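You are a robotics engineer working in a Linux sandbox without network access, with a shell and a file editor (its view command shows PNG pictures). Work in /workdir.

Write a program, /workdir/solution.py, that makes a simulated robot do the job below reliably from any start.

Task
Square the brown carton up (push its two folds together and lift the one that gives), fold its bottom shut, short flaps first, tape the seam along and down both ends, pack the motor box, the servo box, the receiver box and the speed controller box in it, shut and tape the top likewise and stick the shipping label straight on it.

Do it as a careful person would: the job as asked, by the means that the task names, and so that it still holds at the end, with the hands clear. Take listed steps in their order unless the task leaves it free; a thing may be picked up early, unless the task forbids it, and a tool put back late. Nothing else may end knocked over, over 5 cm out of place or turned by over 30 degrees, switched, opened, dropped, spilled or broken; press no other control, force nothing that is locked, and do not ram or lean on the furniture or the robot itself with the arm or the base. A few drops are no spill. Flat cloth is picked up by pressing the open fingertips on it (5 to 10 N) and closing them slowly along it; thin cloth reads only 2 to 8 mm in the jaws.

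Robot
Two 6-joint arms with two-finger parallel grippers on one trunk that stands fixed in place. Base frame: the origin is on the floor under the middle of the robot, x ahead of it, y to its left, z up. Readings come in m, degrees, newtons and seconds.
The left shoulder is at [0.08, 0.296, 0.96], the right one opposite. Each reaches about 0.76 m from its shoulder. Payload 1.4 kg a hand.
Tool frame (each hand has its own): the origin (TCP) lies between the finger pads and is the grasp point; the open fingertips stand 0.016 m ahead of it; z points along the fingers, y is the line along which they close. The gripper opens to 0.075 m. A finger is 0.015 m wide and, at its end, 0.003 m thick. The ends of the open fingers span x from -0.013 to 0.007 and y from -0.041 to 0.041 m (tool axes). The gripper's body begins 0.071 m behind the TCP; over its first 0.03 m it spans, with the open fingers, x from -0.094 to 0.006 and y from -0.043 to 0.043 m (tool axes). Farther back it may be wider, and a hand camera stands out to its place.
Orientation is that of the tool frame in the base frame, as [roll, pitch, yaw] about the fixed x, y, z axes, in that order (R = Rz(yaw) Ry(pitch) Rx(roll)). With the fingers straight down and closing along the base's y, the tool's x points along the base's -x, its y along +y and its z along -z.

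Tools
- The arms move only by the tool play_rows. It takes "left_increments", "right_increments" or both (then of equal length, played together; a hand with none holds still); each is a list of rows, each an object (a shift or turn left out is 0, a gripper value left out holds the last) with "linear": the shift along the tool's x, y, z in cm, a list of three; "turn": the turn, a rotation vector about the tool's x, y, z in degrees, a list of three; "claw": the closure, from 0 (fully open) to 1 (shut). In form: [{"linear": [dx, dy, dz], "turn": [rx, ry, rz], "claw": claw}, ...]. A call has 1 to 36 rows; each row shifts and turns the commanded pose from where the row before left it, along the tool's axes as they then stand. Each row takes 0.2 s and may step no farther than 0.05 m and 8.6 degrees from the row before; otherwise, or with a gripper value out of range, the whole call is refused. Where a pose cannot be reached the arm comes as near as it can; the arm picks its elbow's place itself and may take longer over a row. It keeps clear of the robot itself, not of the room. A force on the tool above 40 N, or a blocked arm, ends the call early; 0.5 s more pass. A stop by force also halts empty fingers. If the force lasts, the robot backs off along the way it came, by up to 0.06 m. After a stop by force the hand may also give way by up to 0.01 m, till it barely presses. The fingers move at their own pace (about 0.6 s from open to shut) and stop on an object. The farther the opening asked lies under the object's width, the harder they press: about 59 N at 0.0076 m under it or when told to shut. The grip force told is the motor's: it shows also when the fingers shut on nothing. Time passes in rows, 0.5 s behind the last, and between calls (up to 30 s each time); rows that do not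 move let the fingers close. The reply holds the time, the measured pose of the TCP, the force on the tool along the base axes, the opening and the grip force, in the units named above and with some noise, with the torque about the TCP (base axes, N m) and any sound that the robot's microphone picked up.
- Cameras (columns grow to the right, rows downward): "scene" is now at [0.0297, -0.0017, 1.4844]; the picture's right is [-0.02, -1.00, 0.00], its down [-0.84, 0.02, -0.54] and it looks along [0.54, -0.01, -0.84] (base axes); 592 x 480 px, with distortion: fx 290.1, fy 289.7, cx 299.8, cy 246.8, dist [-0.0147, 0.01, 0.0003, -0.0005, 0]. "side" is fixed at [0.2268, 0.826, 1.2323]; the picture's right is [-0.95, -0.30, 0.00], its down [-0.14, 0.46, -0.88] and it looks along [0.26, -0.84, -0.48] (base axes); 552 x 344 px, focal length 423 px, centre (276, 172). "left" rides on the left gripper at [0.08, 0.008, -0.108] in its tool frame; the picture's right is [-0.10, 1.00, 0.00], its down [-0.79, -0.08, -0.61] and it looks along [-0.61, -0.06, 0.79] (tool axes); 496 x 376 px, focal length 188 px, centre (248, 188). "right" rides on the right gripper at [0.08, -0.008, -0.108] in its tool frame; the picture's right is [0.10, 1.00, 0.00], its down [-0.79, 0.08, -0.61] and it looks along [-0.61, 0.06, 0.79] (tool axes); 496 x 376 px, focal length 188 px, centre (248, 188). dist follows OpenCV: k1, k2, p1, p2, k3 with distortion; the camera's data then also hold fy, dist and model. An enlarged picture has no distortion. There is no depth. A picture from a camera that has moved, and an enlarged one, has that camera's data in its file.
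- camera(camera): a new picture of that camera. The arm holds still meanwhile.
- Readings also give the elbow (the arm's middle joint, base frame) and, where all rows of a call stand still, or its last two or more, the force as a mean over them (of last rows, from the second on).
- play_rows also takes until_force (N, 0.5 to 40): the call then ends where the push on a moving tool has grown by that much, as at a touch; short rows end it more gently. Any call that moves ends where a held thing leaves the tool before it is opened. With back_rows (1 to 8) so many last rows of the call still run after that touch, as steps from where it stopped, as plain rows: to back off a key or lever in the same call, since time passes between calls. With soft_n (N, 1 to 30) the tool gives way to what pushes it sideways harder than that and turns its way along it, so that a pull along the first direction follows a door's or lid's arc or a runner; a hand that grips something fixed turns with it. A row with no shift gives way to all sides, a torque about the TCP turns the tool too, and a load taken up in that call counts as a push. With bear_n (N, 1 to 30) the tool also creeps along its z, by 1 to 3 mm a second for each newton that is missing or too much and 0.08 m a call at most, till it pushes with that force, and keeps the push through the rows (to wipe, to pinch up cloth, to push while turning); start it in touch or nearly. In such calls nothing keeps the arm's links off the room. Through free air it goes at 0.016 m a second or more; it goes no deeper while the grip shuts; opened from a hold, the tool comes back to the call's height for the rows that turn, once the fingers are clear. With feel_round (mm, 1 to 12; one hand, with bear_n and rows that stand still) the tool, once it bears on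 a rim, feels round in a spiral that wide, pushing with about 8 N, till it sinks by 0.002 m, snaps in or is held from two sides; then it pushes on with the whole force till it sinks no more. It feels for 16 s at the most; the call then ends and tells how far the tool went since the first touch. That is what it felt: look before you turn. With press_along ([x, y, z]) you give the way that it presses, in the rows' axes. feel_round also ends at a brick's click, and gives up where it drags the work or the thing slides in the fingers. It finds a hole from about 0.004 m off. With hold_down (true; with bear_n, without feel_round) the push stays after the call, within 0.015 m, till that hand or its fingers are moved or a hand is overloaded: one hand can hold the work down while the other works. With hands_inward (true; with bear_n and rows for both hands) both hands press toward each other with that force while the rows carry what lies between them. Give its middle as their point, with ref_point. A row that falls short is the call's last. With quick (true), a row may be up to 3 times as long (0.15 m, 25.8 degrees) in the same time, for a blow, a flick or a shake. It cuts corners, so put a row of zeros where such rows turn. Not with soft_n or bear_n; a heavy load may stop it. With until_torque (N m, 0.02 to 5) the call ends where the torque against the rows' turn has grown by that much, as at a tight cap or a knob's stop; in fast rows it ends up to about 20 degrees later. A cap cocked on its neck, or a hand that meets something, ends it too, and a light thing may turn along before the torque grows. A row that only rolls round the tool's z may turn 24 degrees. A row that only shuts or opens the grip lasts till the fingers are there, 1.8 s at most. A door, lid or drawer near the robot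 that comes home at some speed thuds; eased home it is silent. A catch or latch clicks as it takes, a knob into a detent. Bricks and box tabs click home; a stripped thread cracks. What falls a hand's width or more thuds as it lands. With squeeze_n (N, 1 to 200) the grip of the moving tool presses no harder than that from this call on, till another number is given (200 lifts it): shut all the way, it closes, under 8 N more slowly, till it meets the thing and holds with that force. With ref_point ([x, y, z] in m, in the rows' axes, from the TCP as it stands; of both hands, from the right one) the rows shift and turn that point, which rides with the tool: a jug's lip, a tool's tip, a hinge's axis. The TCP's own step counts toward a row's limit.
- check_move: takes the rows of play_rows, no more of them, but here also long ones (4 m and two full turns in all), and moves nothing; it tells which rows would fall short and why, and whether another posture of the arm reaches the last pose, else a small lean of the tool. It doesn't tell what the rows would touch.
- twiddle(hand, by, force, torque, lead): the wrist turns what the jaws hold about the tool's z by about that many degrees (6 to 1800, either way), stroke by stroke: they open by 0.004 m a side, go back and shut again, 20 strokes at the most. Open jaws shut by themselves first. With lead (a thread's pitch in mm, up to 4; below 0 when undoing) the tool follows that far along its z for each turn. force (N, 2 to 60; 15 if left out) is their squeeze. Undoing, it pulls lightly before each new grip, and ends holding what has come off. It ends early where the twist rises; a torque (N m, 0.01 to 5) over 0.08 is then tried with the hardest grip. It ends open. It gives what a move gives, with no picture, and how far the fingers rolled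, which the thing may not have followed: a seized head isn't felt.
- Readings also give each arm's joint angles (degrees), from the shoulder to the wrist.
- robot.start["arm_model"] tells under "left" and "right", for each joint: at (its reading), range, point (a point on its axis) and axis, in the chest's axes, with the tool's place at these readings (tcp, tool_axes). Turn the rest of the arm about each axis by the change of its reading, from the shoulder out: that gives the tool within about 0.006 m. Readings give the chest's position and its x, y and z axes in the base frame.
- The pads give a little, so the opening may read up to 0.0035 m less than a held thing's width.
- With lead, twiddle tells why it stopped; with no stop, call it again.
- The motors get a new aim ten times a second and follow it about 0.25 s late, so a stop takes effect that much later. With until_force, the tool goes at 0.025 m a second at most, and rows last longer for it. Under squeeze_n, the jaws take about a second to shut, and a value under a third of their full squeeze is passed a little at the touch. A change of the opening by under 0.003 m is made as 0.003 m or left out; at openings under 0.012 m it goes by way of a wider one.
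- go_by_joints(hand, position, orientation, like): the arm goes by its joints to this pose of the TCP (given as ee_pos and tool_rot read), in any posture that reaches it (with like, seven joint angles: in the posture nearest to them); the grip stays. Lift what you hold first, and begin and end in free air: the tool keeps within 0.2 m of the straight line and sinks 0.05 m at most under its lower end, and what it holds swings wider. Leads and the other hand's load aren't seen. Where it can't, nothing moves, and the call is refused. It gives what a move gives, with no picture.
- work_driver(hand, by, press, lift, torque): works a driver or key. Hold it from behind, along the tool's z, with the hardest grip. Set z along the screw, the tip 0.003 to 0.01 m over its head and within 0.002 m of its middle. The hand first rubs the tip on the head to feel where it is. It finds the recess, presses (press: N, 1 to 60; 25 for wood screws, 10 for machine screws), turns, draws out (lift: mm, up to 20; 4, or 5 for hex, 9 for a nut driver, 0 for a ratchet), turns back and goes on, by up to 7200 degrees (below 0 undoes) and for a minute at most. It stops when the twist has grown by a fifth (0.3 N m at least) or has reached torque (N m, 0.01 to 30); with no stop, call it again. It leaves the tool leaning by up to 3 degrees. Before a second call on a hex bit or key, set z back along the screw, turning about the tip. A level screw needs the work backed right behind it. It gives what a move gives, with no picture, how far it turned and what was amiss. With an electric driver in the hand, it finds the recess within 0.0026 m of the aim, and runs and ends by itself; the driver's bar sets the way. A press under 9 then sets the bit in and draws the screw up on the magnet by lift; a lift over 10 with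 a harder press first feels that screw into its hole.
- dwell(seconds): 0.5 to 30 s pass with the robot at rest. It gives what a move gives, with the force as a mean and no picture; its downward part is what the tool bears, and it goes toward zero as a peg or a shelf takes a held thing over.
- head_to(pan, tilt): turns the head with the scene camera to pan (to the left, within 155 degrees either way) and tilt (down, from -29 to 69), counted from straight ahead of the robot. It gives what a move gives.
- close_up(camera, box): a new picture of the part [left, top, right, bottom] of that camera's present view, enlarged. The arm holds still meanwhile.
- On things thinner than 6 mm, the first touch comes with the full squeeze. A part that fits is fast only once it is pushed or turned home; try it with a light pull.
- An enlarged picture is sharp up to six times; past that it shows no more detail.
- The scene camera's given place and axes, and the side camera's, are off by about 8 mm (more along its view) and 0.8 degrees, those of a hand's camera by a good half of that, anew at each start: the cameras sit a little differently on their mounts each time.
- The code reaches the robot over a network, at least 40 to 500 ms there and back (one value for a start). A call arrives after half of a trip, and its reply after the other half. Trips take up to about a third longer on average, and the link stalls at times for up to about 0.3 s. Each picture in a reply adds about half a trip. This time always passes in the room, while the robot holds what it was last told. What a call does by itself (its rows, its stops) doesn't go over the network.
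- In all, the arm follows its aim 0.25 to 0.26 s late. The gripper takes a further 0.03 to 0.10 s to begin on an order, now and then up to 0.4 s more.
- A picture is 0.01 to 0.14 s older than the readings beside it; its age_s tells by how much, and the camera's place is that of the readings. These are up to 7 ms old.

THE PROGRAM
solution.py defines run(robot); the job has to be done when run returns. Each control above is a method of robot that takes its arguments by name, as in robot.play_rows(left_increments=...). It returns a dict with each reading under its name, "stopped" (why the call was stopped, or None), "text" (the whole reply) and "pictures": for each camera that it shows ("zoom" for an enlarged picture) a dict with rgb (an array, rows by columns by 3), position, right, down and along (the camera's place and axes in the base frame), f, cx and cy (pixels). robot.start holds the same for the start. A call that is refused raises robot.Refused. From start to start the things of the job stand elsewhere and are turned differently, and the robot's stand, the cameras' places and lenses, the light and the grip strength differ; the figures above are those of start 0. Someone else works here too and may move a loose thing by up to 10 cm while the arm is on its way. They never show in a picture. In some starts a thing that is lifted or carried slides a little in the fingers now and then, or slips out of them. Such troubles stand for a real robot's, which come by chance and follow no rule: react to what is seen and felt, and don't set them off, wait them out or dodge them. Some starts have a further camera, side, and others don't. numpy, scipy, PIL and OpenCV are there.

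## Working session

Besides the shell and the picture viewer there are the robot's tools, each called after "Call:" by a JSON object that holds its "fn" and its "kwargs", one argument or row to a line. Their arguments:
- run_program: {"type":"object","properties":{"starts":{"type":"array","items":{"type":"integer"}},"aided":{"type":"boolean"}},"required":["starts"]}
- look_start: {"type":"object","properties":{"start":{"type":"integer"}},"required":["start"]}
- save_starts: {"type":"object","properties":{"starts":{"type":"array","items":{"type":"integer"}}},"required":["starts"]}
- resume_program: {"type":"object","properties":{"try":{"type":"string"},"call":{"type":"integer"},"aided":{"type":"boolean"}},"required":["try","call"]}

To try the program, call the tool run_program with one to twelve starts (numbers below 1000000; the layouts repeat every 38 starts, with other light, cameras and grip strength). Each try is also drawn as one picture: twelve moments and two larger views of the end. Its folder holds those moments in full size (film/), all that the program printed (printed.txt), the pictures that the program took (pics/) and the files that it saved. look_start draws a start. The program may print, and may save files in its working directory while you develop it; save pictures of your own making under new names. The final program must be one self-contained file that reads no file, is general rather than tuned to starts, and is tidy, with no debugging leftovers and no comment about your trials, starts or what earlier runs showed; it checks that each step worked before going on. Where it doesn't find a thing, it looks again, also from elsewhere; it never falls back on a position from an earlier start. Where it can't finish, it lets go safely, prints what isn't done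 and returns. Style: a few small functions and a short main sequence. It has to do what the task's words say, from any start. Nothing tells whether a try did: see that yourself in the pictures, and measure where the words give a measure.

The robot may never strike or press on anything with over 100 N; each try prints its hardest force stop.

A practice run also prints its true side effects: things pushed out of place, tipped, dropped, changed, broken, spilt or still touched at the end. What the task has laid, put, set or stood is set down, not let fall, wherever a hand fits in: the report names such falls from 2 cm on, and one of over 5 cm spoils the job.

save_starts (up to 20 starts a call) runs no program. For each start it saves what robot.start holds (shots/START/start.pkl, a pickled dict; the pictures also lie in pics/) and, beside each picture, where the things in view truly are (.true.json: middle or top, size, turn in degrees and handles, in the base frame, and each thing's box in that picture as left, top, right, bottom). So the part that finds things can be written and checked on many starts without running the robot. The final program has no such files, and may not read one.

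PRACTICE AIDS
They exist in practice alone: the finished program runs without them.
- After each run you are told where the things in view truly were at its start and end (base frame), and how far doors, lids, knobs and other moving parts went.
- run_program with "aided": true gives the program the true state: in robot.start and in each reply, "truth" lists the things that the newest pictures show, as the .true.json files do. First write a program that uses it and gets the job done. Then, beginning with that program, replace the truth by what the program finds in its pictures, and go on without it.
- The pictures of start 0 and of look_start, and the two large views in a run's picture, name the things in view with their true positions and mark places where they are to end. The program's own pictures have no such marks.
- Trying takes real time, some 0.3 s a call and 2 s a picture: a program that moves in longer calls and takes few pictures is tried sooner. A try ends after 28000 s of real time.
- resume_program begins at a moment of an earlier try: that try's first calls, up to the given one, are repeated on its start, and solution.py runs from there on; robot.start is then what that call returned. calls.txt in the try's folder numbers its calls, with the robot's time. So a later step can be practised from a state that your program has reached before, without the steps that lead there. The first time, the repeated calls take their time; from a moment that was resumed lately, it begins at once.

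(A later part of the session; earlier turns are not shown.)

```bash
cd /workdir; cat src/rig.py; cat src/see.py
```

```text
def between(a, b, t):
    return a[0] + (b[0] - a[0]) * t, a[1] @ Rotation.from_rotvec(t * turn_of(a[1].T @ b[1]), degrees=True).as_matrix()


def jacobian(hand, q, point):
    """How a point of the tool (in tool axes) shifts for each joint's turn, in metres a radian."""
    def place(q):
        p, R = pose_at(hand, q)
        return p + R @ point
    return np.column_stack([place(q + 0.01 * d) - place(q) for d in np.eye(6)]) / np.radians(0.01)


def loaded(hand, pose, force, point=TIP):
    """The aim that leaves the soft arm at this pose while it pushes with this force."""
    q = joints_for(hand, *pose)
    return pose_at(hand, q + np.degrees(jacobian(hand, q, point).T @ force / STIFFNESS))


def at(place, R, point=TIP):
    """The tool pose that brings a point of the tool to a place."""
    return place - R @ point, R


class Rig:
    """The robot, with its poses and pictures corrected by the calibration."""

    def __init__(self, robot):
        self.robot, self.reply = robot, robot.start
        self.zero = {hand: np.zeros(6) for hand in HANDS}
        self.mount = {camera: np.zeros(6) for camera in HANDS + ("scene",)}
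        self.sent = {hand: self.read(hand) for hand in HANDS}
        self.things, self.load = {}, {hand: () for hand in HANDS}
        self.weight = {hand: (0.0, TIP) for hand in HANDS}

    def read(self, hand):
        return vec(*self.reply[hand + "_ee_pos"]), Rotation.from_euler("xyz", self.reply[hand + "_tool_rot"], degrees=True).as_matrix()

    def shifted(self, hand, pose, sign):
        q = joints_for(hand, *pose)
        if q is None:
            raise Trouble("the %s hand cannot reach" % hand)
        return pose_at(hand, q + sign * self.zero[hand])

    def pose(self, hand):
        return self.shifted(hand, self.read(hand), 1)

    def aim(self, hand):
        return loaded(hand, self.shifted(hand, self.sent[hand], 1), -self.weight[hand][0] * Z, self.weight[hand][1])

    def order(self, hand, pose):
        return self.shifted(hand, loaded(hand, pose, self.weight[hand][0] * Z, self.weight[hand][1]), -1)

    def tip(self, hand):
        p, R = self.pose(hand)
        return p + R @ TIP

    def force(self, hand):
        return vec(*self.reply[hand + "_contact_force"])

    def gap(self, hand):
        return self.reply[hand + "_finger_gap"]

    def move(self, ways, step=0.035, turn=7.0, claw=None, **options):
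        """Leads one or both hands through way points, in step with each other. Tells whether it ran to the end."""
        count = max(len(way) for way in ways.values())
        ways = {hand: [self.sent[hand]] + [self.order(hand, way[min(k, len(way) - 1)]) for k in range(count)] for hand, way in ways.items()}
        poses = {hand: [] for hand in ways}
        for k in range(count):
            rows = int(np.ceil(max([1.0] + [max(np.linalg.norm(w[k + 1][0] - w[k][0]) / step,
                                                np.linalg.norm(turn_of(w[k][1].T @ w[k + 1][1])) / turn) for w in ways.values()])))
            for hand, w in ways.items():
                poses[hand] += [between(w[k], w[k + 1], (i + 1) / rows) for i in range(rows)]
        for first in range(0, len(poses[hand]), 36):
            call = {}
            for hand in ways:
                call[hand + "_increments"] = rows = []
                for p, R in poses[hand][first:first + 36]:
                    p0, R0 = self.sent[hand]
                    rows.append({"linear": (100 * R0.T @ (p - p0)).tolist(), "turn": turn_of(R0.T @ R).tolist()})
                    if claw is not None:
                        rows[-1]["claw"] = float(claw)
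                    self.sent[hand] = p, R
            self.reply = self.robot.play_rows(**call, **options)
            if self.reply["stopped"] or "out of reach" in self.reply["text"]:
                self.sent.update({hand: self.read(hand) for hand in (HANDS if self.reply["stopped"] else ways)})
                return False
        return True

    def settle(self, goals, **options):
        """Makes up for what the joints' friction has left of the way to a pose in free air."""
        ways = {}
        for hand, goal in goals.items():
            q = joints_for(hand, *self.aim(hand)) + joints_for(hand, *goal) - joints_for(hand, *self.pose(hand))
            ways[hand] = [pose_at(hand, q)]
        return self.move(ways, **options)

    def grip(self, hand, opening, **options):
        return self.move({hand: [self.aim(hand)]}, claw=1 - opening / OPEN, **options)


    def room(self, hand, gap=None, but=()):
        """A function that tells how much room the arm has in given postures, with all else as it stands now."""
        other = OTHER[hand]
        balls = arm_balls(other, joints_for(other, *self.pose(other)), self.gap(other), self.load[other])[0]
        blocks = FIXED + [TABLE_BLOCK] + [block for name, parts in self.things.items() if name not in but for block in parts]
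        gap = self.gap(hand) if gap is None else gap
        return lambda q: clearance(arm_balls(hand, q, gap, self.load[hand]), blocks, balls)

    def route(self, hand, goal, gap=None):
        end = joints_for(hand, *goal)
        if end is None or margin(hand, *goal) < -3:
            raise Trouble("the %s hand cannot reach" % hand)
        way = find_route(joints_for(hand, *self.aim(hand)), end, self.room(hand, max(self.gap(hand), gap or 0)))
        return [pose_at(hand, q) for a, b in zip(way, way[1:]) for q in stride(a, b, 6.0)[1:]]

    def travel(self, hand, goal, then=(), opening=None):
        """Takes a hand through free air to a pose, and straight on through further ones."""
        claw = None if opening is None else 1 - opening / OPEN
        way = self.route(hand, goal, opening) + list(then)
        if not self.move({hand: way}, step=0.045, turn=8.0, claw=claw):
            raise Trouble("the %s arm was stopped on its way" % hand)
        if np.linalg.norm(self.pose(hand)[0] - way[-1][0]) > 0.007:
            print("resync", hand, self.pose(hand)[0] - way[-1][0])
            self.sent[hand] = self.order(hand, self.pose(hand))
            self.move({hand: way[-1:]})


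def project(pic, points):
    d = np.atleast_2d(points) - pic["position"]
    return np.stack([d @ pic["right"], d @ pic["down"]], axis=-1) * pic["f"] / np.maximum(d @ pic["along"], 1e-3)[..., None] + (pic["cx"], pic["cy"])


def cast(pic, pixels, height, normal=Z):
    """Where the rays through pixels meet a plane."""
    uv = (np.atleast_2d(pixels) - (pic["cx"], pic["cy"])) / pic["f"]
    rays = pic["along"] + uv[:, :1] * pic["right"] + uv[:, 1:] * pic["down"]
    return pic["position"] + rays * ((height - pic["position"] @ normal) / (rays @ normal))[:, None]


def pixel_size(pic, place):
    return (place - pic["position"]) @ pic["along"] / pic["f"]


def placed(pic, turn, position):
    return dict(pic, position=position, **{k: turn @ pic[k] for k in ("right", "down", "along")})


def colours(rgb):
    """Hue in degrees, saturation and brightness."""
    return np.moveaxis(cv2.cvtColor(cv2.GaussianBlur(rgb.astype(np.float32) / 255, (0, 0), 0.7), cv2.COLOR_RGB2HSV), -1, 0)


def cleaned(mask, close, cut):
    mask = cv2.morphologyEx(mask.astype(np.uint8), cv2.MORPH_CLOSE, cv2.getStructuringElement(cv2.MORPH_ELLIPSE, (int(close) | 1,) * 2))
    return cv2.morphologyEx(mask, cv2.MORPH_OPEN, cv2.getStructuringElement(cv2.MORPH_ELLIPSE, (int(cut) | 1,) * 2))


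def outlines(mask, least=100):
    """Convex outlines of a mask's patches, the largest first."""
    found = sorted(cv2.findContours(mask, cv2.RETR_EXTERNAL, cv2.CHAIN_APPROX_SIMPLE)[0], key=cv2.contourArea, reverse=True)
    return [cv2.convexHull(c)[:, 0] + 0.5 for c in found[:8] if cv2.contourArea(c) > least]


def coloured(pic, hue, spread, least):
    h, s, v = colours(pic["rgb"])
    return cleaned(cleaned((np.abs(wrap(h - hue)) < spread) & (s > least) & (v > 0.1), 1, 3), 5, 3)


def fit_outline(pic, outline, shape, height):
    """Place and yaw of a convex thing (its corners) at a known height that has this outline, and the misfit in metres."""
    ways = rot(Z, np.arange(0, 360, 7.5))[:, :2, 0].T
    reach = (outline @ ways).max(axis=0)
    middle = cast(pic, (outline.min(axis=0) + outline.max(axis=0)) / 2, height)[0]

    def misfit(x):
        seen = project(pic, middle + vec(x[0], x[1], 0) / 1000 + shape @ rot(Z, x[2]).T)
        return ((seen @ ways).max(axis=0) - reach) * pixel_size(pic, middle) * 1000
    yaw = min(range(1, 180, 10), key=lambda t: np.abs(misfit((0, 0, t))).sum())
    fit = least_squares(misfit, vec(0, 0, yaw), loss="soft_l1")
    return middle + vec(*fit.x[:2], 0) / 1000, fit.x[2], np.sqrt(np.mean(fit.fun ** 2)) / 1000


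def spot_table(pic):
    """The table's front, right and left edges, and the block that the instruction card takes up."""
    xs, ys = np.arange(0.14, 0.95, 0.004), np.arange(-0.7, 0.85, 0.004)
    uv = project(pic, np.stack(np.meshgrid(xs, ys, TABLE, indexing="ij"), axis=-1)[:, :, 0]).astype(np.float32) - 0.5
    h, s, v = colours(cv2.remap(pic["rgb"], uv, None, cv2.INTER_LINEAR))
    wood = (np.abs(h - 38) < 18) & (s > 0.22)
    light = np.median(v[wood & (v > 0.3)])
    wood = cleaned(wood & (v > 0.55 * light), 3, 9)
    front = np.median(xs[wood[:, np.abs(ys - 0.1) < 0.4].argmax(axis=0)])
    rows = wood[(xs > front + 0.02) & (xs < front + 0.25)]
    right, left = np.percentile(ys[rows.argmax(axis=1)], 40), np.percentile(ys[::-1][rows[:, ::-1].argmax(axis=1)], 60)
    paper = cleaned((s < 0.2) & (v > 0.75 * light) & (xs > front + 0.3)[:, None] & (ys > right), 3, 5)
    for outline in outlines(paper, 1500)[:1]:
        hull = np.column_stack([xs[0] + 0.004 * outline[:, 1], ys[0] + 0.004 * outline[:, 0], 0 * outline[:, 0]])
        hull = hull[np.argsort(hull[:, 1])]
        yaw = min(np.arange(-25, 26.0), key=lambda t: -(hull - hull.mean(axis=0)).dot(rot(Z, t)[:, 0]).min())
        axes = rot(Z, yaw)
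        local = hull @ axes
        foot = local[local[:, 0] < local[:, 0].min() + 0.03]
        middle = axes @ vec(foot[:, 0].min() + 0.075, (foot[:, 1].min() + foot[:, 1].max()) / 2, TABLE + 0.115)
        return (front, right, left), (middle, axes, vec(0.08, np.ptp(foot[:, 1]) / 2 + 0.01, 0.115))


def spot_box(pic, name, floor=TABLE):
    """A box as a block, its x axis along the longer level side, whichever face it lies on."""
    half, colour = BOXES[name]
    found = []
    for outline in outlines(coloured(pic, *colour))[:4]:
        for order, doubt in (((0, 1, 2), 0), ((0, 2, 1), 0.0006), ((1, 2, 0), 0.0006)):
            sizes = vec(*half)[list(order)]
            middle, yaw, misfit = fit_outline(pic, outline, CUBE * sizes, floor + sizes[2])
            found.append((misfit + doubt, (middle, rot(Z, yaw), sizes)))
    misfit, block = min(found, key=lambda f: f[0], default=(1, None))
    return block if misfit < 0.003 else None


def spot_label(pic, height=FEEDER_TOP):
    """The label's middle and its axes, x along its length and away from the robot."""
    _, s, v = colours(pic["rgb"])
    mm = 0.001 / pixel_size(pic, cast(pic, vec(*v.shape[::-1]) / 2, height)[0])
    white = (s < 0.2) & (v > 0.6 * np.percentile(v * (s < 0.2), 99.7))
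    for outline in outlines(cleaned(white, 7 * mm, 14 * mm)):
        middle, yaw, misfit = fit_outline(pic, outline, CUBE * LABEL, height)
        if misfit < 0.003:
            return middle, rot(Z, wrap(yaw, 180))


def spot_gun(pic):
    """The roller's place and the axes of the tape gun as it lies on its side, from its red hub and handle."""
    red = coloured(pic, 0, 13, 0.4)
    for outline in outlines(red):
        hub, _, misfit = fit_outline(pic, outline, HUB, TABLE + 0.056)
        hub[2] = TABLE + 0.029
        spokes = cast(pic, np.argwhere(red)[:, ::-1] + 0.5, hub[2]) - hub
        handle = spokes[np.abs(np.linalg.norm(spokes, axis=1) - 0.15) < 0.022]
        if misfit < 0.003 and len(handle) * pixel_size(pic, hub) ** 2 > 0.0005:
            axes = rot(Z, heading(-np.median(handle, axis=0)) - 10.8)
            return hub - axes @ HUB_PLACE, axes


def spot_fingertips(pic, pose, gap, reach):
    """The pixels of the two fingertips, dark against the table, within this many millimetres of where the pose has them."""
    rgb = cv2.GaussianBlur(pic["rgb"], (0, 0), 0.8).astype(np.float32)
    dark = np.clip((200 - 3 * rgb.max(axis=2) + 2 * rgb.min(axis=2)) / 80, 0, 1)
    mm = 0.001 / pixel_size(pic, pose[0])
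    r, n, slack = int(20 * mm), int(reach * mm), int(2.5 * mm)
    tips, scores = [], []
    for side in (-1, 1):
        uv = project(pic, pose[0] + ((FINGER + gap / 2 * Y) * (1, side, 1)) @ pose[1].T)
        tip = uv[:4].mean(axis=0)
        shape = cv2.fillConvexPoly(np.zeros((2 * r + 1,) * 2, np.uint8), cv2.convexHull(np.int32(16 * (uv - tip + r))), 255, cv2.LINE_AA, 4)
        near = np.exp(-(np.hypot(*np.mgrid[-r:r + 1, -r:r + 1]) / 0.7 / np.linalg.norm(uv[4:].mean(axis=0) - tip)) ** 4)
        rim = np.float32((shape - cv2.GaussianBlur(np.float32(shape), (0, 0), 1.5 * mm)) * near)
        rim /= np.where(rim > 0, rim[rim > 0].sum(), -rim[rim < 0].sum())
        scores.append(cv2.matchTemplate(cv2.getRectSubPix(dark, (2 * (r + n) + 1,) * 2, tuple(tip - 0.5)), rim, cv2.TM_CCORR))
        tips.append(tip)
    grid = np.stack(np.meshgrid(*[np.arange(-n, n + 1)] * 2), axis=-1)
    both = grid.reshape(-1, 2)[sum(cv2.dilate(score, np.ones((2 * slack + 1,) * 2)) for score in scores).argmax()]
    scores = [score * (np.abs(grid - both).max(axis=-1) <= slack) for score in scores]
    if min(score.max() for score in scores) > 0.45:
        return np.array([tip + np.average(grid, (0, 1), np.maximum(score - 0.93 * score.max(), 0)) for tip, score in zip(tips, scores)])
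```

```bash
cd /workdir; for f in src/dev.py exp/lib1.py exp/lib2.py exp/lib3.py exp/lib4.py; do echo "#### $f"; cat $f; done
```

```text
#### src/dev.py
import json, pickle
np.set_printoptions(precision=4,suppress=True,linewidth=220)
CAL={15:dict(left=([0.65,0.28,-0.8,-0.71,1.59,-1.32],[0.1,0.2,0,-0.7,-0.3,0.4]),right=([-0.03,-0.51,0.25,-0.88,0.02,0.74],[0.4,-0.1,0,6.3,0.1,-6.3]),scene=[-0.11,-0.08,0.52,0.25,-0.94,1.9])}
class B(Rig):
    def __init__(s,robot,cal=15):
        Rig.__init__(s,robot); s.log=[]; s.T={}; s.cams={}; s.last=robot.start
        if 'left_ee_pos' not in s.reply: pass
        for h in HANDS: s.zero[h]=vec(*CAL[cal][h][0]); s.mount[h]=vec(*CAL[cal][h][1])
        s.note(s.last)
    def note(s,r):
        for t in r.get('truth',[]) or []: s.T[t['name']]=t
    def move(s,ways,*a,**kw):
        ok=Rig.move(s,ways,*a,**kw); r=s.reply
        extra=[l for l in r['text'].split('\n') if not l.startswith(('left_','right_','chest','head','clock','left joints','right joints','stops so far','hardest press'))]
        if extra: print('   ',[e[:170] for e in extra])
        s.log.append((r['clock'],dict(s.sent))); pickle.dump(s.log,open('sent.pkl','wb'))
        if not ok: print('    STOP',r['stopped'],[(h,s.pose(h)[0],joints_for(h,*s.pose(h)).round(0),s.force(h)) for h in ways])
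        return ok
    def go(s,tag='',quiet=False,**kw):
        W={h:kw.pop(h) for h in HANDS if h in kw}
        for h,w in W.items():
            m=min(margin(h,*x) for x in w)
            if m<2: print('!! margin',tag,h,round(m,1),joints_for(h,*min(w,key=lambda x:margin(h,*x))))
        ok=s.move(W,**kw); r=s.reply
        for h in W:
            pm,Rm=s.pose(h); p,R=W[h][-1]
            if not quiet or not ok: print(f"{tag} {h[0]} t={r['clock']} at",pm,'err',((pm-p)*1000).round(1),'rot',turn_of(Rm@R.T).round(1),'F',r[h+'_contact_force'],'gap',r[h+'_finger_gap'],'' if ok else 'STOP')
        return ok
    def by(s,h,d,tag='',**kw):
        p,R=s.aim(h); return s.go(tag,**{h:[(p+d,R)]},**kw)
    def pic(s,cam):
        r=s.robot.camera(camera=cam); s.note(r); s.last=r; return r['pictures'][cam]
    def zoom(s,cam,P,half):
        if cam in ('scene','side'):
            if cam not in s.cams: s.cams[cam]=s.robot.start['pictures'].get(cam) or s.pic(cam)
            pic=s.cams[cam]
        else: pic=s.pic(cam)
        d=np.array(P)-pic['position']; z=d@pic['along']
        u=pic['cx']+pic['f']*(d@pic['right'])/z; v=pic['cy']+pic['f']*(d@pic['down'])/z
        k=half*pic['f']/z; H,Wd=pic['rgb'].shape[:2]
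        r=s.robot.close_up(camera=cam,box=[int(max(0,u-k)),int(max(0,v-k*H/Wd)),int(min(Wd,u+k)),int(min(H,v+k*H/Wd))]); s.note(r); s.last=r
        return r['pictures']['zoom']
    def carton(s):
        T={t['name']:t for t in s.last.get('truth',[])}
        c=T.get('brown carton')
        print('   carton',c and (c['centre'],c['yaw'],c['tilt']),{n[13:].replace('bottom','B').replace('top','T').replace(' flap',''):t['now'] for n,t in sorted(T.items()) if n.startswith('brown carton') and 'now' in t and abs(t['now'])>1.5 and n[13:]!='back wall'})
def cpose(b):
    T={t['name'][13:]:t for t in b.last['truth'] if t['name'].startswith('brown carton')}
    A=[np.array(T[n]['axis'])*k for n,k in (('back bottom flap',1),('front top flap',1),('front bottom flap',-1),('back top flap',-1)) if n in T]
    Bb=[-np.array(T[n]['axis']) for n in ('left wall','right wall','back wall') if n in T]
    a=unit(np.mean(A,0)); bb=np.mean(Bb,0) if Bb else Z*np.sign(T['inside']['top'][2]-T['']['centre'][2]); bb=unit(bb-(bb@a)*a); n=np.cross(a,bb)
    th=[T[k]['now'] for k in ('left wall','right wall') if k in T]+[180-T[k]['now'] for k in ('back wall',) if k in T]; th=th[0] if th else 90
    return np.array(T['']['centre'])+(0.0018+0.075*sind(th))*n+0.075*cosd(th)*a,np.column_stack([a,bb,n])
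def see(b,c='scene',P=(0.38,0.03,0.82),half=0.24):
    b.zoom(c,vec(*P),half); b.carton()
def heading(v): return np.degrees(np.arctan2(v[1],v[0]))
def resumed(robot,run=None,cal=15):
    if 'left_ee_pos' not in robot.start:
        r=robot.dwell(seconds=0.5); r['pictures']={}; robot.start.update(r)
    b=B(robot,cal)
    if run:
        import glob
        b.log=[l for l in pickle.load(open(glob.glob('/workdir/runs/%03d_*/sent.pkl'%run)[0],'rb')) if l[0]<=robot.start['clock']+0.05]; b.sent=dict(b.log[-1][1])
    return b
def swing(hand,a,b_,n=8):
    q0,q1=joints_for(hand,*a),joints_for(hand,*b_)
    return [pose_at(hand,q0+(q1-q0)*(i+1)/n) for i in range(n)]
def world(b,carton=True):
    T=b.T
    for n in BOXES:
        if n in T: b.things[n]=[(vec(*T[n]['centre']),rot(Z,T[n]['yaw']),vec(*BOXES[n][0]))]
    b.things['card']=[(vec(0.70,0.02,0.83),rot(Z,-3),vec(0.09,0.19,0.12))]
    b.things['feeder']=[(vec(0.575,0.377,0.757),LEVEL,vec(0.07,0.065,0.04))]
    b.things['gun']=[(vec(0.52,0.56,0.75),LEVEL,vec(0.155,0.065,0.03))]
    if carton:
        c,A=cpose(b); b.things['carton']=[(c,A,vec(0.109,0.1265,0.0785))]
#### exp/lib1.py
EDGE=vec(0.007,0,0.016)
def clampR(inward,d,beta): return frame(inward*cosd(beta)+d*sind(beta),x=inward*sind(beta)-d*cosd(beta))
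def carry(b,c0,yaw0,phi,steps,F=10,beta=42,gap=0.04,look=False):
    def P(h,c,yaw,turn,off,f=0):
        a=rot(Z,yaw)@X; fw=np.cross(Z,a); d=cosd(phi+turn)*fw-sind(phi+turn)*Z; inward=SIDE[h]*a
        return loaded(h,at(c-(0.1086+off)*inward,clampR(inward,d,beta),EDGE),f*inward,EDGE)
    b.go('out',**{h:swing(h,b.aim(h),(P(h,c0,yaw0,0,0.05)[0]+0.07*Z,P(h,c0,yaw0,0,0.05)[1]))+[P(h,c0,yaw0,0,0.02),P(h,c0,yaw0,0,0.008)] for h in HANDS},claw=1-gap/OPEN)
    b.go('squeeze',**{h:[P(h,c0,yaw0,0,0),P(h,c0,yaw0,0,0,F)] for h in HANDS},step=0.005,turn=2)
    if look: see(b)
    b.go('carry',**{h:[P(h,*s,0,F) for s in steps] for h in HANDS},step=0.015,turn=5)
    if look: see(b)
    b.go('free',**{h:[P(h,*steps[-1],0),P(h,*steps[-1],0.01),P(h,*steps[-1],0.05)] for h in HANDS},step=0.008,turn=3,quiet=True)
def turn_steps(c0,c1,yaw0,yaw1,h0,h1,w1=None):
    out=[]
    for t in range(0,91,10):
        c=c0+(c1-c0)*t/90; c[2]=0.72+h0*cosd(t)+h1*sind(t)+0.012; out.append((c,yaw0+(yaw1-yaw0)*min(1,t/45),t))
    return out+[(vec(*c1[:2],0.72+h1-0.002),yaw1,90)]
def hold(c,A,psi,bend,flip=-1,r=0.056):
    a,b,n=A.T; out=-b*cosd(bend)+n*sind(bend); nn=n*cosd(bend)+b*sind(bend)
    return c-0.0505*b+0.0767*n+r*out,frame(-out*cosd(psi)+a*sind(psi),y=flip*nn)
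def orient(az,tilt,roll):
    lean=rot(Z,az)@X; return rot(np.cross(Z,lean),tilt)@rot(Z,roll)@DOWN
def tipat(hinge,inw,phi,r=0.055,off=0.006): return hinge+r*(sind(phi)*inw+cosd(phi)*Z)+off*(-cosd(phi)*inw+sind(phi)*Z)
def cnow(b):
    T={t['name'][13:]:t for t in b.last['truth'] if t['name'].startswith('brown carton')}
    c,A=cpose(b); th=[T[k]['now'] for k in ('left wall','right wall') if k in T]+[180-T[k]['now'] for k in ('back wall',) if k in T]
    return c,A,(th[0] if th else 90)
def stand_up(b,goal,gyaw,psi=-30,bend=28):
    see(b); world(b); c,A=cpose(b); yaw=heading(A[:,0])
    p,R=hold(c,A,psi,bend); p0=hold(c,A,psi,3)[0]+0.005*A[:,0]; pre=(p0-0.05*R[:,2],R)
    b.travel('left',(vec(0.30,0.45,0.95),DOWN))
    b.travel('right',pre,[(p0,R)],opening=0.06); b.grip('right',0)
    def P(t,lift=0.02,bd=None):
        u=t/90; y=yaw+(gyaw-yaw)*u**2; Ak=rot(Z,y)@rot(X,-t)
        ck=c+(goal-c)*u; ck[2]=0.72+0.0785*cosd(t)+0.1265*sind(t)+lift
        return hold(ck,Ak,psi,bend-bend*u if bd is None else bd)
    b.go('turn',right=[P(t) for t in range(0,91,15)]+[P(90,-0.002),P(90,-0.004,10)],step=0.02,turn=5)
    see(b); world(b)
import itertools
def flapb(hinge,inw,phi,w):
    u=sind(phi)*inw+cosd(phi)*Z; t=np.cross(Z,inw); return hinge+0.038*u,np.column_stack([u,t,np.cross(u,t)]),vec(0.038,w,0.002)
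def pick_fold(b,h,hinge,inw,shift,phis,extra,w=0.07):
    o=OTHER[h]; ob=arm_balls(o,joints_for(o,*b.pose(o)),b.gap(o))[0]; t=np.cross(Z,inw); L=[]
    for az,tilt,roll in itertools.product(range(-180,180,30),(10,20,30,40,50),range(-180,180,30)):
        R=orient(az,tilt,roll); P=[at(tipat(hinge,inw,f)+shift,R) for f in phis]; m=min(margin(h,*p) for p in P)
        if m<5: continue
        Bs=arm_balls(h,np.array([joints_for(h,*p) for p in P]))
        k=min(min(clearance(B[2:14],[flapb(hinge,inw,f,w)])+0.012,clearance(B[14:],[flapb(hinge,inw,f,w)]),clearance(B,extra+FIXED)) for B,f in zip(Bs,phis))
        k2=clearance(Bs,[],ob).min()
        L.append((min(m/25,k/0.015,k2/0.05),(az,tilt,roll),round(m),round(k*1000),round(k2*1000)))
    L.sort(); print('pick',L[-3:]); return orient(*L[-1][1])
def ctop(b):
    c,A,th=cnow(b); a,_,n=A.T; a=unit(a*vec(1,1,0)); n=unit(n*vec(1,1,0)); return c,a,n
def gun_grasp(origin,yaw,rev,ga=0,u=-0.21):
    G=rot(Z,yaw); roller=origin+G@vec(0.1415,-0.0505,0)
    return roller+G@vec(u,0.033,-0.004),G@rot(Y,-ga)@rot(Z,180*rev)@DOWN
def up(P,h): return P[0]+h*Z,P[1]
LPARK=(vec(0.16,0.66,0.97),rot(Z,60)@DOWN)
def gun(b,P=(0.5,0.55,0.75)):
    pic=b.zoom('scene',vec(*P),0.22); T={t['name']:t for t in b.last['truth']}; g=T.get('red tape gun'); v=find_gun(pic)
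    if v: v=(v[0]-v[1]@vec(0.1415,-0.0505,0),heading(v[1][:,0]))
    print('   gun',g and (g['centre'],g['yaw'],g['tilt']),v); return (vec(*g['centre']),g['yaw']) if g else v
def gun_axes(s,al):
    g1=-(cosd(al)*Z+sind(al)*s); g3=np.cross(Z,s); return np.column_stack([g1,np.cross(g3,g1),g3])
def gtool(roller,G,ga=10,u=-0.21):
    return roller+G@vec(u,0.033,-0.004), G@rot(Y,-ga)@rot(Z,180)@DOWN
GUNB=np.array([(0,0,w,0.014) for w in (-0.02,0,0.02)]+[(-0.04,0.02,0,0.03)]+[(-0.105+0.03*np.cos(t),0.061+0.03*np.sin(t),0,0.034) for t in np.arange(0,6.2,1.05)]+[(u,0.033,0,0.02) for u in (-0.18,-0.22,-0.25,-0.28)])
def gunload(ga=10,u=-0.21):
    p,R=gtool(np.zeros(3),np.eye(3),ga,u); return np.column_stack([(GUNB[:,:3]-p)@R,GUNB[:,3]])
def push(b,ways,most=0.045,tag='',**kw):
    for k in range(max(len(w) for w in ways.values())):
        aims={}
        for h,w in ways.items():
            goal=w[min(k,len(w)-1)]; p,R=b.aim(h)
            off=joints_for(h,p,R)-joints_for(h,*b.pose(h)); off*=min(1,most/np.linalg.norm(p+R@TIP-b.tip(h)))
            aims[h]=[pose_at(h,joints_for(h,*goal)+off)]
        if not b.move(aims,**kw): return False
        if tag: print('  ',tag,k,[(((b.tip(h)-w[min(k,len(w)-1)][0]-w[min(k,len(w)-1)][1]@TIP)*1000).round(0),b.force(h)) for h,w in ways.items()]); see(b)
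    return True
def crease(b,h,rb,z=0.897):
    c,a,n=ctop(b); top=vec(*c[:2],z); s=a*np.sign(a[0]); n=np.cross(s,Z)
    Rl=frame(-Z*cosd(40)+n*sind(40),x=-n); lean=rot(Z,-120)@s; Rr=frame(-Z*cosd(55)-sind(55)*lean,x=lean)
    def P(h,phi,off=0.005,r=0.061,f=0,fz=0):
        inw=SIDE[h]*n
        return loaded(h,at(tipat(top-0.0768*inw,inw,phi,r,off=off),Rl if h=='left' else Rr),f*inw-fz*Z)
    g=OTHER[h]
    b.go('near',**{g:[P(g,0,0.025,0.07),P(g,0,0.02,rb),P(g,0,r=rb)],h:[P(h,0,0.025,0.07),P(h,0,0.02),P(h,0)]},step=0.02,quiet=True)
    b.move({g:[P(g,0,r=rb,f=4)],h:[P(h,10,f=5)]})
    push(b,{h:[P(h,f) for f in (22,36,52)],g:[P(g,0,r=rb)]},tag=h)
    b.go('flat',**{g:[P(g,0,r=rb,f=2),P(g,0,r=rb)],h:[P(h,70,r=0.057,f=3,fz=5),P(h,90,r=0.054,fz=8)]},quiet=True); see(b)
    b.robot.dwell(seconds=5)
    p,R=b.pose(h); b.go('up',**{h:[(p+0.065*Z,R)]},quiet=True); b.go('off',**{g:[P(g,0,0.03,rb),P(g,0,0.03,0.07)]},quiet=True); see(b)
#### exp/lib2.py
def tips(b,steps,F=14,look=0,lean=45):
    def P(h,m,yaw,off=0,f=0):
        s=rot(Z,yaw)@X*SIDE[h]
        return loaded(h,at(m+(0.1126+off)*s,orient(105*SIDE[h],lean,20)),-f*s)
    for h in ('right','left'): b.travel(h,up(P(h,*steps[0],0.03),0.02),[P(h,*steps[0],0.012)],opening=0)
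    b.go('squeeze',**{h:[P(h,*steps[0]),P(h,*steps[0],f=F)] for h in HANDS},step=0.006)
    parts=np.array_split(np.arange(1,len(steps)),look) if look else [range(1,len(steps))]
    for part in parts:
        b.go('carry',**{h:[P(h,*steps[k],f=F) for k in part] for h in HANDS},step=0.012,quiet=True)
        if look: see(b)
    b.go('free',**{h:[P(h,*steps[-1]),P(h,*steps[-1],0.03)] for h in HANDS},step=0.012,quiet=True)
def arc(m,yaw,foot,back,high):
    top=np.degrees(np.arctan2(back,high)); S=[(m,yaw)]
    P=lambda t: vec(foot[0]+high*sind(t)-back*cosd(t),foot[1],0.72+high*cosd(t)+back*sind(t))
    for t in np.linspace(0,top,5)[1:]:
        u=t/top; p=m+(P(top)-m)*u; p[2]=P(t)[2]; S.append((p,yaw+(90-yaw)*u))
    return S+[(P(t),90) for t in np.linspace(top,90,5)[1:]]+[(P(90)-0.006*Z,90)]
def cshell(top,s,spread):
    n=np.cross(s,Z); A=np.column_stack([n,s,Z]); bl=[]
    for k in (-1,1):
        bl.append((vec(*top[:2],0.81)+k*0.075*n,A,vec(0.002,0.107,0.089)))
        bl.append((vec(*top[:2],0.77)+k*0.105*s,A,vec(0.075,0.002,0.05)))
        R=A@rot(X,-k*spread); bl.append((vec(*top[:2],0.8195)+k*0.105*s+R@(0.038*Z),R,vec(0.075,0.002,0.038)))
    return bl
def upright(b):
    c,a,n=ctop(b); s=a*np.sign(a@vec(1,1,0)); return c,s,np.cross(s,Z)
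#### exp/lib3.py
SLOTS={"receiver box":(-0.031,-0.047,0.026),"motor box":(0.031,-0.017,0.008),"speed controller box":(-0.031,0.05,-0.015),"servo box":(0.031,0.059,-0.016)}
def box_grip(middle,axes,half,lean,along=0,tilt=0):
    return at(middle+(half[2]-0.015)*Z+along*axes[:,0],axes@rot(X,tilt)@rot(Y,-lean)@DOWN)
def ease(b,h,poses,gap,but=()):
    m=min(margin(h,*p) for p in poses)
    if m<0: return m/10
    k=b.room(h,gap,but)(np.array([joints_for(h,*p) for p in poses])).min()
    return min(m/10,(k+0.002)/0.004)
def best_grip(b,name,leans,tilts,along=0,hands=('right',)):
    middle,axes,half=b.things[name][0]; L=[]
    for h,k,lean,tilt in itertools.product(hands,(0,180),leans,tilts):
        P=box_grip(middle,axes@rot(Z,k),half,lean,along,tilt)
        L.append((min(ease(b,h,[up(P,0.003),up(P,0.06)],2*half[1]+0.02,[name]),1.2)-abs(tilt)/30-abs(lean)/300,h,k,lean,tilt))
    L.sort(); print(name,L[-2:]); return L[-1]
def take(b,name,h,k,lean,tilt,along=0):
    middle,axes,half=b.things[name][0]; P=box_grip(middle,axes@rot(Z,k),half,lean,along,tilt)
    b.travel(h,up(P,0.06),opening=min(0.075,2*half[1]+0.022)); b.go('down',**{h:[P]},step=0.015); b.grip(h,0); print('gap',b.gap(h))
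    del b.things[name]; b.go('lift',**{h:[up(P,0.06)]},step=0.02,quiet=True)
    Q=box_grip(np.zeros(3),LEVEL,half,lean,along)
    b.load[h]=np.column_stack([(CUBE*(half-0.01)-Q[0])@Q[1],np.full(8,0.012)])
def drop(b,h,half):
    b.grip(h,2*half[1]+0.008); b.load[h]=()
def park(b,name,spot,yaw):
    half=vec(*BOXES[name][0]); _,h,k,lean,tilt=best_grip(b,name,range(0,61,10),(0,-10,10,-20,20,-30,30)); take(b,name,h,k,lean,tilt)
    goal=vec(*spot,0.72+half[2]); P=box_grip(goal,rot(Z,yaw),half,lean)
    b.travel(h,up(P,0.06)); b.go('set',**{h:[P]},step=0.015); drop(b,h,half); b.go('up',**{h:[up(P,0.06)]},quiet=True)
    b.things[name]=[(goal,rot(Z,yaw),half)]
def pack(b,name,top,s):
    n=np.cross(s,Z); lane,where,along=SLOTS[name]; lean=6+150*(where+along); half=vec(*BOXES[name][0])
    sc,h,k,_,_=best_grip(b,name,[lean],[0],along)
    if sc<0.3: return False
    take(b,name,h,k,lean,0,along)
    def P(z,u,extra=0):
        A=rot(Z,heading(s))@rot(X,-9 if lane>0 else 7*(1-u))@rot(Y,-extra)
        m=vec(*top[:2],0.7275+half[2]+z)+(lane*(1-0.75*u)+0.008*u)*n+(where-u*(where+along-0.015))*s
        return box_grip(m,A,half,lean,along)
    W=[P(0.19,1,18-lean),P(0.12,1,(18-lean)/4),P(0.075,1),P(0.048,0),P(0.004,0)]
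    print('margins',[round(margin(h,*w)) for w in W],(1000*b.room(h)(np.array([joints_for(h,*w) for w in W]))).round())
    b.travel(h,W[0]); b.go('in',right=W[1:],step=0.015); see(b); drop(b,h,half)
    b.go('out',right=W[-2::-1],step=0.025,quiet=True); return True
def short(h,top,s,phi,off=0.006,dz=0,lean=40,r=0.058):
    inw=-SIDE[h]*s
    return at(tipat(top-0.105*inw,inw,phi,r,off=off)+dz*Z,frame(-Z*cosd(lean)+inw*sind(lean),x=-inw))
def spread(b,top,s):
    P=lambda h,*a,**k: short(h,top,s,*a,**k)
    for h in ('right','left'): b.travel(h,P(h,0,-0.035,0.03),opening=0.075)
    b.go('in',**{h:[P(h,0,-0.032)] for h in HANDS}); see(b)
    b.go('spread',**{h:[P(h,-f,o) for f,o in ((0,-0.022),(20,-0.014),(40,-0.008),(60,-0.005),(80,-0.005),(100,-0.005),(112,-0.005))] for h in HANDS},step=0.015); see(b)
    b.robot.dwell(seconds=3)
    b.go('up',**{h:[P(h,-f,-0.008) for f in (100,80,60)]+[P(h,-55,-0.04)] for h in HANDS},step=0.02,quiet=True); see(b)
#### exp/lib4.py
def cblock(b,top,s,z):
    b.things['carton']=[(vec(*top[:2],(z+0.72)/2),rot(Z,heading(s)),vec(0.109,0.079,(z-0.72)/2+0.003))]
def hold_and_gun(b,z,o,gy):
    see(b); c,s,n=upright(b); top=vec(*c[:2],z); print('top',top,heading(s))
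    p,R=b.aim('left'); b.go('off',left=[(p+0.02*Z-0.16*n,R)],quiet=True)
    lean=rot(Z,-138)@s; Rh=frame(-Z*cosd(52)-sind(52)*lean,x=lean)
    H=lambda z,f=0: loaded('right',at(top+0.055*s+(z+0.007)*Z,Rh),-f*Z)
    b.go('over',right=[H(0.08),H(0.055)],claw=0,quiet=True); b.go('hold',right=[H(0.025,5),H(0,15)],step=0.02); see(b); b.zoom('side',top,0.2)
    cblock(b,top,s,z)
    G=gun_grasp(o,gy,1,10); b.travel('left',up(G,0.07),opening=0.06); del b.things['gun']
    b.go('down',left=[G],step=0.02,quiet=True); b.grip('left',0); print(b.gap('left'))
    b.go('lift',left=[up(G,0.1)],step=0.02,quiet=True); see(b)
    b.load['left']=gunload()
def tape(b,z):
    c,s,n=upright(b); top=vec(*c[:2],z); T=top+0.002*Z; cblock(b,top,s,z)
    p,R=gtool(np.zeros(3),np.eye(3)); RO=-p@R; side=[0.0]
    b.weight['left']=(4.0,(vec(-0.125,0.04,0)-p)@R)
    def L(d,dz,al,F=0*Z): return loaded('left',gtool(T+d*s+dz*Z+side[0]*n,gun_axes(s,al)),F,RO)
    def rep(tag,d=None,fix=True):
        p,R=b.pose('left'); q=p+R@RO-T; G=R@gtool(np.zeros(3),np.eye(3))[1].T
        print(tag,'roller',(1000*vec(q@s,q@n,q[2])).round(1),'al',np.degrees(np.arctan2(-G[:,0]@s,-G[2,0])).round(1),'dq',(joints_for('left',*b.aim('left'))-joints_for('left',p,R)).round(1),b.force('left'),b.force('right'))
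        if fix: side[0]-=0.7*q@n
        if d is not None: b.zoom('side',top+d*s,0.13); b.carton()
    b.travel('left',L(-0.15,-0.02,-8))
    b.move({'left':[L(-0.14,-0.04,-8)]},step=0.008); rep('air',-0.08)
    b.move({'left':[L(-0.116,-0.04,-8,6*s)]},step=0.008); rep('wall')
    b.move({'left':[L(-0.116,-0.002,-8,6*s)]},step=0.008); rep('up')
    b.move({'left':[L(-0.118,0.0,-8),L(-0.118,0.022,-8),L(-0.095,0.022,-6),L(-0.095,0.012,-6,-8*Z)]},step=0.008); rep('corner')
    b.move({'left':[L(-0.035,0.012,0,-8*Z)]},step=0.01); rep('top')
    p,R=b.pose('right'); b.go('lift',right=[(p+0.03*Z,R),(p+0.04*Z+0.12*n,R)],quiet=True)
    b.move({'left':[L(0.06,0.012,25,-8*Z)]},step=0.01); rep('top',0)
    c,_,_=upright(b); top=vec(*c[:2],z); T=top+0.002*Z; print(top); cblock(b,top,s,z)
    lam=30; Rc=frame(-Z*cosd(lam)+s*sind(lam),x=n); inner=vec(-0.003,0.039*np.sign(Rc[:,1]@s),0.016)
    C=lambda dd,dz,F=0*Z: loaded('right',at(T+(-0.1086+0.0765*cosd(lam)-0.004+dd)*s+dz*Z+0.0*n,Rc,inner),F,inner)
    b.travel('right',C(-0.02,0.03)); b.go('clamp',right=[C(-0.01,0.005),C(0,0,-10*Z)],step=0.01)
    b.move({'left':[L(0.10,0.012,35,-8*Z)]},step=0.01); rep('top',0.05)
    b.move({'left':[L(0.10,0.016,38),L(0.135,0.016,50),L(0.135,-0.008,60)]},step=0.008); rep('out',0.08)
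    b.move({'left':[L(0.118,-0.008,60,-6*s)],'right':[C(0,0,-10*Z+4*s)]},step=0.008); rep('wall2',0.08)
    b.move({'left':[L(0.118,-0.06,60,-6*s)]},step=0.008); rep('down',0.08)
    for al in (45,35):
        b.move({'left':[L(0.118,-0.06,al,-6*s)]},step=0.008,turn=4); rep('tilt')
    b.move({'left':[L(0.13,-0.06,35),L(0.16,-0.06,35)],'right':[C(0,0,-10*Z)]},step=0.008); rep('away',0.08)
    b.go('lift',right=[C(-0.01,0.03),C(-0.03,0.06)],quiet=True)
    b.travel('right',(vec(0.25,-0.25,0.98),DOWN))
def gun_down(b,o,gy):
    G=gun_grasp(o,gy,1,10)
    b.travel('left',up(G,0.08)); b.go('down',left=[up(G,0.01),G],step=0.015); b.weight['left']=(0,TIP); b.go('rest',left=[G]); b.grip('left',0.06); b.go('up',left=[up(G,0.08)],quiet=True); b.load['left']=()
    b.things['gun']=[(o,rot(Z,gy),vec(0.155,0.065,0.03))]
```

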